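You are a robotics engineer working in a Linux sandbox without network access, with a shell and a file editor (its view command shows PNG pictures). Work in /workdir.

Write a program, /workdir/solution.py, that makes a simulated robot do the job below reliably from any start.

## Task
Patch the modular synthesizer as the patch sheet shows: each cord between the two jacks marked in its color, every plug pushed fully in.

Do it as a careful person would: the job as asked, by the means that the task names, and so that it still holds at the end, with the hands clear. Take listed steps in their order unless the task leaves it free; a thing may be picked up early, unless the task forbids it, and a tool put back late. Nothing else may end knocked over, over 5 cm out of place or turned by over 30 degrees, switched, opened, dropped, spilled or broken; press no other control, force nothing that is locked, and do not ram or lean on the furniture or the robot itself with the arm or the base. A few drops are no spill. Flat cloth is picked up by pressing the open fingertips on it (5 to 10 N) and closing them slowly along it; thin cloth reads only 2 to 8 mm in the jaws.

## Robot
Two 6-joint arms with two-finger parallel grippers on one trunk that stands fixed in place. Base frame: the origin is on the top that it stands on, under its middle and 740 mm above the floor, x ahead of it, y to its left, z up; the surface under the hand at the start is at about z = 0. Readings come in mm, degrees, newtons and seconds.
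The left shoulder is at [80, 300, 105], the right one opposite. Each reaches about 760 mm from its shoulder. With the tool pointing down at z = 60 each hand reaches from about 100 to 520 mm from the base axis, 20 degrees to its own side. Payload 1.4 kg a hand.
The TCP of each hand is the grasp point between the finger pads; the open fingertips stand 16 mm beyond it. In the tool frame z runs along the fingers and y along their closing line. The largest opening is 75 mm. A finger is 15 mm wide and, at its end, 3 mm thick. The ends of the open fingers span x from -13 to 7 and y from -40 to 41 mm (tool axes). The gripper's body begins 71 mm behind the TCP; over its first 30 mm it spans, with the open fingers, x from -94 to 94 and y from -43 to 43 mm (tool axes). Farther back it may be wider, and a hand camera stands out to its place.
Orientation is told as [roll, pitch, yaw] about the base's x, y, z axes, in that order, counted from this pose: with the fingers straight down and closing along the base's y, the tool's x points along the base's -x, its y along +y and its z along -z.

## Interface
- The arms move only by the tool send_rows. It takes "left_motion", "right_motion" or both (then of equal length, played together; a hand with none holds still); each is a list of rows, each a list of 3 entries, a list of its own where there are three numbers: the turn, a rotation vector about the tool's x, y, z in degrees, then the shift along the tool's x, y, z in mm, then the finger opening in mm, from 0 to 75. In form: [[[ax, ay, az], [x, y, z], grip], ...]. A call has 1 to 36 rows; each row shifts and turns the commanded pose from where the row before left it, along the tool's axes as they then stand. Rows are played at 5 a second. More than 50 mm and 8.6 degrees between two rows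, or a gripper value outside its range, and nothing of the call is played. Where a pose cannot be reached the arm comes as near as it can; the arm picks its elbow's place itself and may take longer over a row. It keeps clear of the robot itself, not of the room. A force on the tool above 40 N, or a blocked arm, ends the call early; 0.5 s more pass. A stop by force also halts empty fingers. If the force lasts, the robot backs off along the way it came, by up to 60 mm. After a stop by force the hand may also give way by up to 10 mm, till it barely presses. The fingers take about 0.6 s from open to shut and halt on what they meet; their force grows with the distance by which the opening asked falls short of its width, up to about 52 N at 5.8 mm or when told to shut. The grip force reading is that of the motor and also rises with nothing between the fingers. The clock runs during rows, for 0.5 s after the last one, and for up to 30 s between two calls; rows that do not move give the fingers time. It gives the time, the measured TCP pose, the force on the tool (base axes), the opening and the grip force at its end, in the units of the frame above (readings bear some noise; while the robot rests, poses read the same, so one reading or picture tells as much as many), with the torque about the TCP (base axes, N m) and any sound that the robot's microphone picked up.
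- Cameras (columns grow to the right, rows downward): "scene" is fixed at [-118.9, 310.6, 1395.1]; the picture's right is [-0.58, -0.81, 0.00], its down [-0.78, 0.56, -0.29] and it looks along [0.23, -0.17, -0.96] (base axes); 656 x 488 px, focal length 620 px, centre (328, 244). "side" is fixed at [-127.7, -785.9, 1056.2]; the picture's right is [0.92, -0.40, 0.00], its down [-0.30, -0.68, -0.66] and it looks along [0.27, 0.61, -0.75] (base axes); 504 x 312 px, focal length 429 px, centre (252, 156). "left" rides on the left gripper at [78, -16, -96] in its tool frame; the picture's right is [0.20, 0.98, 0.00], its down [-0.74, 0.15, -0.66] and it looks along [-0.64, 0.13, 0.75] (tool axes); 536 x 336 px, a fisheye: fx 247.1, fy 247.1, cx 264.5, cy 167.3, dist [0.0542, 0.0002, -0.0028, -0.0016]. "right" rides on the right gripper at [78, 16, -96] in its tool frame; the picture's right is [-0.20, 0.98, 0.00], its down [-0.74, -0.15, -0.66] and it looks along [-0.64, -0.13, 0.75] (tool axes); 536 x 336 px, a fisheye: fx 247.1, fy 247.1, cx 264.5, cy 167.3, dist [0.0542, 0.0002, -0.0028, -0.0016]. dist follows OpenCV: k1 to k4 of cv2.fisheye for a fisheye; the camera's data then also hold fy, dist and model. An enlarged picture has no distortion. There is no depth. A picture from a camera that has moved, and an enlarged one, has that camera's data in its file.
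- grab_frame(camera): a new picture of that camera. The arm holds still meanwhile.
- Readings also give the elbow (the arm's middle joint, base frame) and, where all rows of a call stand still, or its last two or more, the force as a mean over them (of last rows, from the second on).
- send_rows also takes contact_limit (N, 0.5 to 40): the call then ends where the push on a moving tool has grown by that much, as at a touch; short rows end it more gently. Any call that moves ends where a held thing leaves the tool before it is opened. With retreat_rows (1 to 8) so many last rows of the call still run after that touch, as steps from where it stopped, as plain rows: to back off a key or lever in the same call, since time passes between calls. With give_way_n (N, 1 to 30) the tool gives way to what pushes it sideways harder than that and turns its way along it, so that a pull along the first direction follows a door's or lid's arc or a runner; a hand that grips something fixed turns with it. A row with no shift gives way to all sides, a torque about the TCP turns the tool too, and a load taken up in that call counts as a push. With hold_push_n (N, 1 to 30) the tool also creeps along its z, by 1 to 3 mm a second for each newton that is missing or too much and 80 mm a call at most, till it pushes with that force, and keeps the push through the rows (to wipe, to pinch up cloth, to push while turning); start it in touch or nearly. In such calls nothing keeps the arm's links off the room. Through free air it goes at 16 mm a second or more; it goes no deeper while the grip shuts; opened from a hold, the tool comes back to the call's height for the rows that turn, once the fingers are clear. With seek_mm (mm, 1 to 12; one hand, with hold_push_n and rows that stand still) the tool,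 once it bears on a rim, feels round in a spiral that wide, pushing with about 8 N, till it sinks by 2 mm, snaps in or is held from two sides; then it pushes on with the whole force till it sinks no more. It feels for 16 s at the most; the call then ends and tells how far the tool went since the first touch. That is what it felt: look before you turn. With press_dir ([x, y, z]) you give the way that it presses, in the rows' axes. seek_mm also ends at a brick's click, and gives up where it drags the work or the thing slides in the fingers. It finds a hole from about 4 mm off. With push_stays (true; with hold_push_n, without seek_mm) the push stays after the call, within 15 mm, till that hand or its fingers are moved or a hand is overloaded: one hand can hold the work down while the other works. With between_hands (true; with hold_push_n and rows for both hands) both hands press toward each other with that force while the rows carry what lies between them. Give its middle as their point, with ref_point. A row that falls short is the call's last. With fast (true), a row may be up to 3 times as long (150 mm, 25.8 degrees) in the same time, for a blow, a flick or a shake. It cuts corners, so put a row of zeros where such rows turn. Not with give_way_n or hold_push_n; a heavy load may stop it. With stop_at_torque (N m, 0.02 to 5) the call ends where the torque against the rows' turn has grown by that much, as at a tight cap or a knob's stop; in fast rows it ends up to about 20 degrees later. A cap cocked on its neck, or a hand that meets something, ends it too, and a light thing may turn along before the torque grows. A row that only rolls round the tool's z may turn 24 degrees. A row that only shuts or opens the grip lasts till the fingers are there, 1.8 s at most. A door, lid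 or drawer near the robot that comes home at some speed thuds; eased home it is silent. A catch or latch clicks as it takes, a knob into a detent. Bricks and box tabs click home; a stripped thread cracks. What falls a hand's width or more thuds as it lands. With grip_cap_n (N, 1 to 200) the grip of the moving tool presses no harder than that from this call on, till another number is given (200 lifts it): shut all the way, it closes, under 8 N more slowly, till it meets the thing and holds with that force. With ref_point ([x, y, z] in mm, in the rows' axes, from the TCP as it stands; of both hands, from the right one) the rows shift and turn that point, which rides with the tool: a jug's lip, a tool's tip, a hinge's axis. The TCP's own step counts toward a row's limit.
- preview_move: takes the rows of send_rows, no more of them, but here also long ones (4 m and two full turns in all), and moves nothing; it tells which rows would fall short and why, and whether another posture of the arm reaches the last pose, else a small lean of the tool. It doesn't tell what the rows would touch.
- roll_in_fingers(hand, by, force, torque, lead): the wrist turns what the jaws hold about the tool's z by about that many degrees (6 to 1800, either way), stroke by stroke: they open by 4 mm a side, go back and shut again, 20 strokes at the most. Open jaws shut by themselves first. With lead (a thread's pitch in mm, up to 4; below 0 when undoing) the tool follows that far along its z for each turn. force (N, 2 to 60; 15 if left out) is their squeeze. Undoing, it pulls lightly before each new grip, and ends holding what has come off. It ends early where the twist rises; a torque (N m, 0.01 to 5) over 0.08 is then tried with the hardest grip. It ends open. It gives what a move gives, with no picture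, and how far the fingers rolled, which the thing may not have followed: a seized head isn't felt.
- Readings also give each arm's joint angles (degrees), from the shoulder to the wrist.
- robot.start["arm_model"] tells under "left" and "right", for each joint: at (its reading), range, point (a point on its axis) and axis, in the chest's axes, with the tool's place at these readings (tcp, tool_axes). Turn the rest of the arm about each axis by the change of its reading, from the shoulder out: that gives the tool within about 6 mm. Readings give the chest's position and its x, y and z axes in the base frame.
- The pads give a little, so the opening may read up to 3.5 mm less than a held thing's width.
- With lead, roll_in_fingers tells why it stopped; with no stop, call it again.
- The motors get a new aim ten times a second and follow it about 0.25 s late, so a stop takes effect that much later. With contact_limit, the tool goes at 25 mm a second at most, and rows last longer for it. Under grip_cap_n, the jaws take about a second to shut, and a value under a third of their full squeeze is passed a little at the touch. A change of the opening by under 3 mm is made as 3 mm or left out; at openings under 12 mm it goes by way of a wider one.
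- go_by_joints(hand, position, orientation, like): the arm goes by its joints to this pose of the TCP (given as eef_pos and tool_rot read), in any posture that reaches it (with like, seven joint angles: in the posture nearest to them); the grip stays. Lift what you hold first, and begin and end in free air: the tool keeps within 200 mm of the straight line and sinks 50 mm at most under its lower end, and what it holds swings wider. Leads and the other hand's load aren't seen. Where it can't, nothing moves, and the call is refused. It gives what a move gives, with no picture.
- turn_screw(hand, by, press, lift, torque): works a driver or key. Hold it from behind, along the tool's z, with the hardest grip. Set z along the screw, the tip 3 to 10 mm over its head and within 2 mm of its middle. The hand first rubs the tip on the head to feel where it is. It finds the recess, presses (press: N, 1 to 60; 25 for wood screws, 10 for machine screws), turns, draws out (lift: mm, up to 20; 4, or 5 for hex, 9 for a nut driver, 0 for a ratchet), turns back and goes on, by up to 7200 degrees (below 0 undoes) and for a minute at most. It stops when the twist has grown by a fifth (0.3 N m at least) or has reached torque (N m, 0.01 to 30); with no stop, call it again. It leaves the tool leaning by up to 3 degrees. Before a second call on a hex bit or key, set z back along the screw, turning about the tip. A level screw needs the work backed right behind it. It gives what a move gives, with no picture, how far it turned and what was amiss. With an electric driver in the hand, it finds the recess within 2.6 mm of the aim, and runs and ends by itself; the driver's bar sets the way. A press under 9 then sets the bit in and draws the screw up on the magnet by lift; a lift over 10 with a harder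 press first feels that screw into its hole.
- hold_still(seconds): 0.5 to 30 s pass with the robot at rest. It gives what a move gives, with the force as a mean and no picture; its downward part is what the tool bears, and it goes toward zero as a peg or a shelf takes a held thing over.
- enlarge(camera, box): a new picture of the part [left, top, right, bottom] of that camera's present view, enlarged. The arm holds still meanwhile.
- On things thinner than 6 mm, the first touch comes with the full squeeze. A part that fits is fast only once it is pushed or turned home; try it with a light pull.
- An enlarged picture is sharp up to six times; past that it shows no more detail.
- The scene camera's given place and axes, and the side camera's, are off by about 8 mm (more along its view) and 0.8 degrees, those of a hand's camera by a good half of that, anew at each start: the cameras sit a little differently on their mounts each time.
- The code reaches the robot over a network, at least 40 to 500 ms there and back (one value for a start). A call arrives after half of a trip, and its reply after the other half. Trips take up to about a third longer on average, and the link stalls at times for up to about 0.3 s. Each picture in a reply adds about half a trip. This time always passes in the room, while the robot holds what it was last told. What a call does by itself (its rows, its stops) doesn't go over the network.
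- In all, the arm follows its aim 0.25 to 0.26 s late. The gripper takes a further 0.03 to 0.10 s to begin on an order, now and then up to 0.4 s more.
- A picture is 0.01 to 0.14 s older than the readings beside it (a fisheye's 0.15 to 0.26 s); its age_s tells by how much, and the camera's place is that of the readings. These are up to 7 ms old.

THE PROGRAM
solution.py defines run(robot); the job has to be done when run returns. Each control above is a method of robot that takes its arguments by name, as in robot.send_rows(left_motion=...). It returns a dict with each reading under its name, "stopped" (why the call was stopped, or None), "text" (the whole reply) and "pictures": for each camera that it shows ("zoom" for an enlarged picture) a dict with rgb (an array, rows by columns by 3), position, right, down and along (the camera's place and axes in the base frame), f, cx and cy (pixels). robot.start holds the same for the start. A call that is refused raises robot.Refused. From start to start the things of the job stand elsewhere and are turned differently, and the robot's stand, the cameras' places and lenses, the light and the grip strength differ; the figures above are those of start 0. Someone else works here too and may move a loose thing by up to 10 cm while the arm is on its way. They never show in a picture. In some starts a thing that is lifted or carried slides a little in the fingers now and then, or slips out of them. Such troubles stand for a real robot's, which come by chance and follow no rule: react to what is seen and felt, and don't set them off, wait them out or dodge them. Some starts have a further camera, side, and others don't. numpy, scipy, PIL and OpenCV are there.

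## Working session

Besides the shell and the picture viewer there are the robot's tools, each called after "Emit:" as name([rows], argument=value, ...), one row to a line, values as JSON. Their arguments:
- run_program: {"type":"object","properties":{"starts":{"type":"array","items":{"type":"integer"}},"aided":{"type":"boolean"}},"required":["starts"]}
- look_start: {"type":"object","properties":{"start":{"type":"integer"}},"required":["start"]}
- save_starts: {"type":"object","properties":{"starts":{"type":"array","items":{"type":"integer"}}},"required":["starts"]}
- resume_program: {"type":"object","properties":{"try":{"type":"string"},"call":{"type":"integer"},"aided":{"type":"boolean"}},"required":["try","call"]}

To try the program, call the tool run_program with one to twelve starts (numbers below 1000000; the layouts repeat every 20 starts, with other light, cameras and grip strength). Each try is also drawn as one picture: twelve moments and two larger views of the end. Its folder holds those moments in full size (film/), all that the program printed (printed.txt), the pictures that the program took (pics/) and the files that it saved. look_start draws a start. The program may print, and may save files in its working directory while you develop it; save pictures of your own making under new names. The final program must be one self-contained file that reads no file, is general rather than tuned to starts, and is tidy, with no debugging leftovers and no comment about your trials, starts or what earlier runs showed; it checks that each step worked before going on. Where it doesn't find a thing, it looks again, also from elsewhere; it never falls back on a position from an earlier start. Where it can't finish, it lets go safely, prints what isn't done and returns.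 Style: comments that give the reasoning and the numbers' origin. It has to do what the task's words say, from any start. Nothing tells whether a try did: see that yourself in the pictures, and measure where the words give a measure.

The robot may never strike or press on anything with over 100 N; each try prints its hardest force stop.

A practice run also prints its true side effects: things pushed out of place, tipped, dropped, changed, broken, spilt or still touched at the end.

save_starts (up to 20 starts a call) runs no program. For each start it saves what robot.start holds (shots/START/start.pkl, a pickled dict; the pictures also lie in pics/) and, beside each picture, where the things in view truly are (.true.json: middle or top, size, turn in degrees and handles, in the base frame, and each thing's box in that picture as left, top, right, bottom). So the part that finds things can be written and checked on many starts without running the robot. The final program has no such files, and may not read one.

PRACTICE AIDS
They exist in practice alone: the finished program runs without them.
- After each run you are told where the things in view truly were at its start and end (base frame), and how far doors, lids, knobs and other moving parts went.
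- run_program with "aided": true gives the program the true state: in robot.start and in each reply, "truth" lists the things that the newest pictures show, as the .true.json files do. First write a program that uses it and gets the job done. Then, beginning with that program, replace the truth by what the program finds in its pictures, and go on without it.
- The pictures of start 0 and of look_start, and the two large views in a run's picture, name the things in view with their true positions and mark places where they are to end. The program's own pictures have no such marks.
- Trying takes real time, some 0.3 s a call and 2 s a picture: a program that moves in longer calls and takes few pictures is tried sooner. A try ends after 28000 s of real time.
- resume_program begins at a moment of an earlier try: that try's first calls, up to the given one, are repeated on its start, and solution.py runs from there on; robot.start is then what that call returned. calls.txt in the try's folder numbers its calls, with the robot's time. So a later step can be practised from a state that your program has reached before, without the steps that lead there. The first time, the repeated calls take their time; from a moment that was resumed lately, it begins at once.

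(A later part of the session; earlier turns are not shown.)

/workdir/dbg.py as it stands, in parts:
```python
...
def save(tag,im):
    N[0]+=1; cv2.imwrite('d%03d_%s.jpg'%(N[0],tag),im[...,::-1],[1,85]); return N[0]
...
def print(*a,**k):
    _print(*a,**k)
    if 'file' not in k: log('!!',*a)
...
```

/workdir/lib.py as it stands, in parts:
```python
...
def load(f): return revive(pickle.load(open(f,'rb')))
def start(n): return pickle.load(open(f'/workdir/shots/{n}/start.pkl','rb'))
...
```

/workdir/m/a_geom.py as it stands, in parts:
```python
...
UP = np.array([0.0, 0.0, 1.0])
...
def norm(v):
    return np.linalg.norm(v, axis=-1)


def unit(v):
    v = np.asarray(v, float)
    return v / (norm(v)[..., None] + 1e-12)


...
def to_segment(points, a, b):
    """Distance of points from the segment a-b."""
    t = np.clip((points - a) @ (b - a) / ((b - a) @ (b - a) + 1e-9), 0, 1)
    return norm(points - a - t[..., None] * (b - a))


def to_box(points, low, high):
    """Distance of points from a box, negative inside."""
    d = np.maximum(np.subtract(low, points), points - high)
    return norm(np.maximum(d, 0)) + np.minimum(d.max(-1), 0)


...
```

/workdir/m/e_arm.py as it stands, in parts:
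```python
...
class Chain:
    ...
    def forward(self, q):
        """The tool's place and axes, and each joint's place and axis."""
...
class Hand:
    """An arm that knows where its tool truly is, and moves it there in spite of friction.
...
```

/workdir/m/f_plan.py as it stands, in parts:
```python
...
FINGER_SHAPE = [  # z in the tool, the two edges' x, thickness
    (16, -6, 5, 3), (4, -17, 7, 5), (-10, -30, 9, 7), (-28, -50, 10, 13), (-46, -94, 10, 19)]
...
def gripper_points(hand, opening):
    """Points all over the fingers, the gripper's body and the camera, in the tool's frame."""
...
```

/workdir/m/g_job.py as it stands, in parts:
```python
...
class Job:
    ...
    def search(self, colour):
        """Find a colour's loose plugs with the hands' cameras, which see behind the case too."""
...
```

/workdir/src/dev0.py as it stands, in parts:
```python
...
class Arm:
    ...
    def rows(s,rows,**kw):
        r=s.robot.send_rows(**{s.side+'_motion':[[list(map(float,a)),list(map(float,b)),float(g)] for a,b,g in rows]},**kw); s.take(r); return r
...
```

View /workdir/v/a.png

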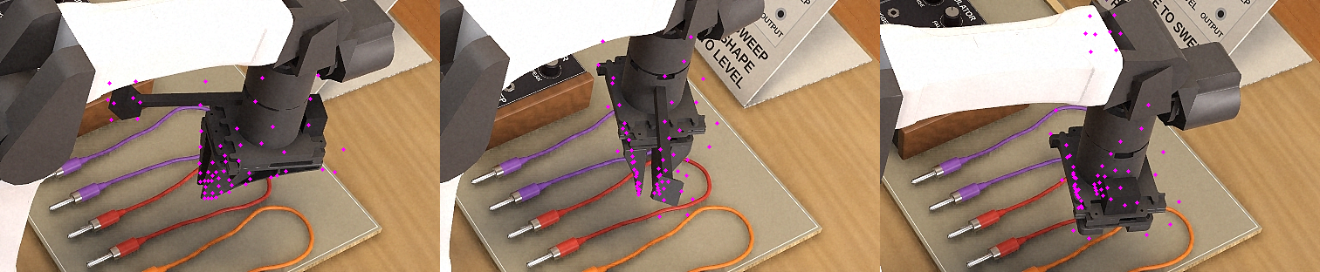

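```bash
cd /workdir && cat > t2.py <<'E'
exec(open('lib.py').read())
class Fake:
    class Refused(Exception): pass
    def __init__(s,n): s.start=start(n)
    def go_by_joints(s,**k): raise s.Refused()
h=Hand(Fake(0),'left')
d=pickle.load(open('runs/017_start22/prev.pkl','rb'))+pickle.load(open('runs/018_start0/prev.pkl','rb'))
d=[x for x in d if 'row 1' not in x[2] or 'row 2' in x[2] or True]
import collections
print(collections.Counter(re.sub(r'(?<!row )-?\d+\.?\d*','N',x[2])[:90] for x in d).most_common(6))
G=gripper_points(h,26); rows=[]
for q,g,t in d:
    p,R,J,A=h.chain.forward(q); P=p+G@R.T
    m=re.search(r'short by ([\d.]+) mm',t); s=float(m.group(1)) if m else -1
    foot=J[0]*[1,1,0]
    parts=dict(fing=P[:40],body=P[40:52],cam=P[52:],wrist=J[3:6])
    r=[s,g]
    for k,v in parts.items(): r+=[to_segment(v,J[1],J[2]).min(),to_segment(v,foot,foot+[0,0,105]).min()]
    rows.append(r+list(q)+[p[2],norm((p-foot)[:2])])
X=np.array(rows); np.save('v/X.npy',X); bad=X[:,0]>=0
names='s g f_up f_base b_up b_base c_up c_base w_up w_base q0 q1 q2 q3 q4 q5 z r'.split()
for k,n in enumerate(names): print(n,'ok min',X[~bad,k].min().round(),np.percentile(X[~bad,k],2).round(),'bad range',np.percentile(X[bad,k],[0,50,90,100]))
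print(h.chain.forward(h.chain.SQUARE)[2],h.chain.range.T)
o=X[bad]; print(o[np.argsort(-o[:,1])[:14]].round().astype(int))
E
python3 t2.py
```

```text
[('every row is in reach', 767), ("left hand would fall short: row 2 (row 2: the arm would meet the robot's body; short by N ", 152), ("left hand would fall short: row 1 (row 1: the arm would meet the robot's body; short by N ", 41)]
s ok min -1.0 -1.0 bad range [ 3.  17.  40.8 89. ]
g ok min -7.0 4.0 bad range [-14.9   9.   29.7  58.7]
f_up ok min 44.0 64.0 bad range [ 38.7  71.  116.3 146.5]
f_base ok min 60.0 81.0 bad range [ 50.7  83.1 133.8 163.6]
b_up ok min 31.0 57.0 bad range [ 20.4  59.7 108.8 131.6]
b_base ok min 50.0 75.0 bad range [ 35.   76.8 125.8 148.2]
c_up ok min 28.0 40.0 bad range [ 20.7  86.9 143.3 187.4]
c_base ok min 52.0 61.0 bad range [ 35.2  96.8 155.9 204. ]
w_up ok min 102.0 126.0 bad range [ 77.2 138.8 173.2 187.1]
w_base ok min 118.0 144.0 bad range [ 92.3 154.8 189.6 205.9]
q0 ok min -83.0 -51.0 bad range [-68.7   7.3  53.1  82.9]
q1 ok min -58.0 -50.0 bad range [-68.8 -37.7 -25.1 -13.2]
q2 ok min 101.0 108.0 bad range [130.6 145.3 153.1 162.6]
q3 ok min 3.0 31.0 bad range [28.1 63.7 81.  85.9]
q4 ok min 46.0 60.0 bad range [ 56.6  90.2 110.7 125. ]
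q5 ok min -115.0 -95.0 bad range [-114.1   -8.5   82.8  115.9]
z ok min 20.0 21.0 bad range [ 20.2  28.8 112.6 142.8]
r ok min 95.0 100.0 bad range [ 92.4 116.4 153.  205.9]
[[ 60.  300.   64.1]
 [ 80.  300.  105. ]
 [ 80.  300.  369. ]
 [324.9 300.  429. ]
 [398.9 299.9 468.5]
 [434.3 300.  429. ]] [[-148.  -88.   28.  -88.    2. -118.]
 [ 173.  118.  175.   88.  178.  118.]]
[[  6  59 108 122  94 111 140 152 147 166  75 -21 145  57  93 -74  26 153]
 [  8  45 100 111  80  99 171 185 130 149 -61 -25 149  57  83  82  23 148]
 [  4  43  90 106  78  97 187 204 136 155  58 -20 145  66 112 116  21 142]
 [  6  35  84  96  70  88 151 163 121 140  23 -29 150  60  87  76  25 129]
 [  5  35  70  90  85 103 172 185 158 180 -38 -37 131  86  94  82 115 109]
 [  4  35  70  87  76  94 122 142 163 184  58 -37 132  82  83 -67 111 109]
 [  6  34  80  93  69  85 126 135 126 145  -3 -25 148  63  91 -73  26 121]
 [  6  34  84  95  69  85 144 159 124 142  49 -31 148  63 113  91  28 129]
 [  3  33  70  89  68  85 118 131 152 171 -33 -36 136  79  66 -89  89 122]
 [  6  33  68  87  71  87 140 152 143 160 -17 -35 139  77  91 -77  81 118]
 [  3  33  68  87  81  99 148 170 155 177  22 -37 132  86  93 -75 116 107]
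 [  9  33  68  84  71  94 136 165 158 181   9 -31 132  84  84  52 111 102]
 [ 10  32  82  93  67  82 142 155 120 138 -42 -31 150  60  94  76  22 124]
 [  9  32  67  86  68  85 123 136 150 171 -44 -31 136  81  69 -89  83 113]]
```

```bash
cd /workdir && cat >> t2.py <<'E'
from scipy.optimize import minimize
print('---')
fing=[[x,s*(13+t),z] for z,b,f,t in FINGER_SHAPE for x in np.linspace(b,f,4) for s in(-1,1)]
body=list(itertools.product(np.linspace(-96,10,5),(-43,0,43),(-60,-80,-100)))
cam=G[52:]
GG=np.vstack([fing,body,cam]); n1,n2=len(fing),len(fing)+len(body)
L=[];Wd=[]
for q,g,t in d:
    p,R,J,A=h.chain.forward(q); P=p+GG@R.T; foot=J[0]*[1,1,0]
    Wd.append(P-foot); u=unit(J[2]-J[1]); y=A[1]; L.append((P-J[1])@np.array([u,y,np.cross(u,y)]).T)
L=np.array(L);Wd=np.array(Wd); S=X[:,0]
def gaps(x):
    g1=to_box(Wd,[-40,-x[1],0],[x[0],x[1],x[2]])
    g2=to_box(L,[-x[3],-x[4],-x[5]],[264,x[4],x[6]])
    g3=np.maximum(norm(Wd[...,:2])-x[7],Wd[...,2]-x[8])
    g=np.minimum(np.minimum(g1,g2),g3)
    return np.min([g[:,:n1].min(1)-x[9],g[:,n1:n2].min(1)-x[10],g[:,n2:].min(1)-x[11]],0)
def loss(x):
    g=gaps(x); return np.logaddexp(0,np.where(bad,g,-g)/3).sum()+1e-3*((x-x0)**2).sum()
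x0=np.array([40,100,20,35,35,35,35,45,70,10,10,5.])
r=minimize(loss,x0,method='Powell',options=dict(maxfev=2500)); g=gaps(r.x)
print(r.x,r.fun,'bad max',np.sort(g[bad])[-8:],'ok min',np.sort(g[~bad])[:8])
E
python3 t2.py | sed -n '/---/,$p'
```

```text
---
[ 59.5 107.8  41.5  51.9  43.9  37.5  35.   45.   70.    9.1  -2.8  -8.5] 161.95121183775095 bad max [ 4.7  5.1  5.2  5.4  6.   7.2  9.5 11.3] ok min [-19.1 -15.3 -12.7 -11.6  -7.6  -7.4  -7.3  -7.3]
```

```bash
cd /workdir && sed -i '/^from scipy.optimize import minimize/,$d' t2.py && cat >> t2.py <<'E'
from scipy.optimize import minimize
print('---')
fing=[[x,s*(13+t),z] for z,b,f,t in FINGER_SHAPE for x in np.linspace(b,f,4) for s in(-1,1)]
body=list(itertools.product(np.linspace(-96,10,5),(-43,0,43),(-60,-80,-100)))
cam=G[52:]
GG=np.vstack([fing,body,cam]); n1,n2=len(fing),len(fing)+len(body)
L=[];Wd=[];Sh=[]
for q,g,t in d:
    p,R,J,A=h.chain.forward(q); P=p+GG@R.T; foot=J[0]*[1,1,0]
    Wd.append(P-foot); u=unit(J[2]-J[1]); y=A[1]; L.append((P-J[1])@np.array([u,y,np.cross(u,y)]).T); Sh.append((P-J[1])@np.array([np.cross(y,UP),y,UP]).T)
L=np.array(L);Wd=np.array(Wd);Sh=np.array(Sh); S=X[:,0]
# where are the innermost points for marginal hits, and how near may free ones come
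rad=norm(Wd[...,:2])
for nm,sl in (('fing',slice(0,n1)),('body',slice(n1,n2)),('cam',slice(n2,None))):
    z=Wd[~bad][:,sl,2].ravel(); r=rad[~bad][:,sl].ravel()
    print(nm,[(lo,int(np.sort(r[(z>=lo)&(z<lo+20)])[2])) for lo in range(0,240,20) if ((z>=lo)&(z<lo+20)).sum()>9])
def gaps(x):
    g1=np.maximum(rad-x[0],Wd[...,2]-x[1])
    g2=to_box(L,[-x[2],-x[3],-x[4]],[264,x[5],x[6]])
    g3=to_box(Sh,[-60,-x[7],-x[8]],[x[9],x[10],x[11]])
    g=np.minimum(np.minimum(g1,g2),g3)
    return np.min([g[:,:n1].min(1)-x[12],g[:,n1:n2].min(1)-x[13],g[:,n2:].min(1)-x[14]],0)
def loss(x):
    g=gaps(x); return np.logaddexp(0,np.where(bad,g,-g)/3).sum()+1e-3*((x-x0)**2).sum()
x0=np.array([70,60,30,35,35,35,35,40,40,35,40,35,5,5,0.])
r=minimize(loss,x0,method='Powell',options=dict(maxfev=2000)); g=gaps(r.x)
print(r.x,r.fun,'bad max',np.sort(g[bad])[-8:],'ok min',np.sort(g[~bad])[:8])
E
python3 t2.py | sed -n '/---/,$p'
```

```text
---
fing [(0, 83), (20, 81), (40, 81), (60, 77), (80, 81), (100, 74), (120, 67), (140, 68), (160, 65), (180, 65), (200, 98), (220, 96)]
body [(60, 75), (80, 68), (100, 63), (120, 60), (140, 49), (160, 45), (180, 46), (200, 38), (220, 41)]
cam [(20, 76), (40, 63), (60, 58), (80, 64), (100, 57), (120, 52), (140, 35), (160, 18), (180, 4), (200, 5), (220, 4)]
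[58.9 60.6 41.6 30.4 37.1 42.  35.  33.7 42.  43.3 49.7 32.9  8.4  6.  -7.8] 177.56124919032683 bad max [ 6.1  6.4  6.5  7.4  7.7 10.6 18.1 26.4] ok min [-20.7 -20.6 -19.3 -13.3 -12.5 -11.6  -8.7  -7.4]
```

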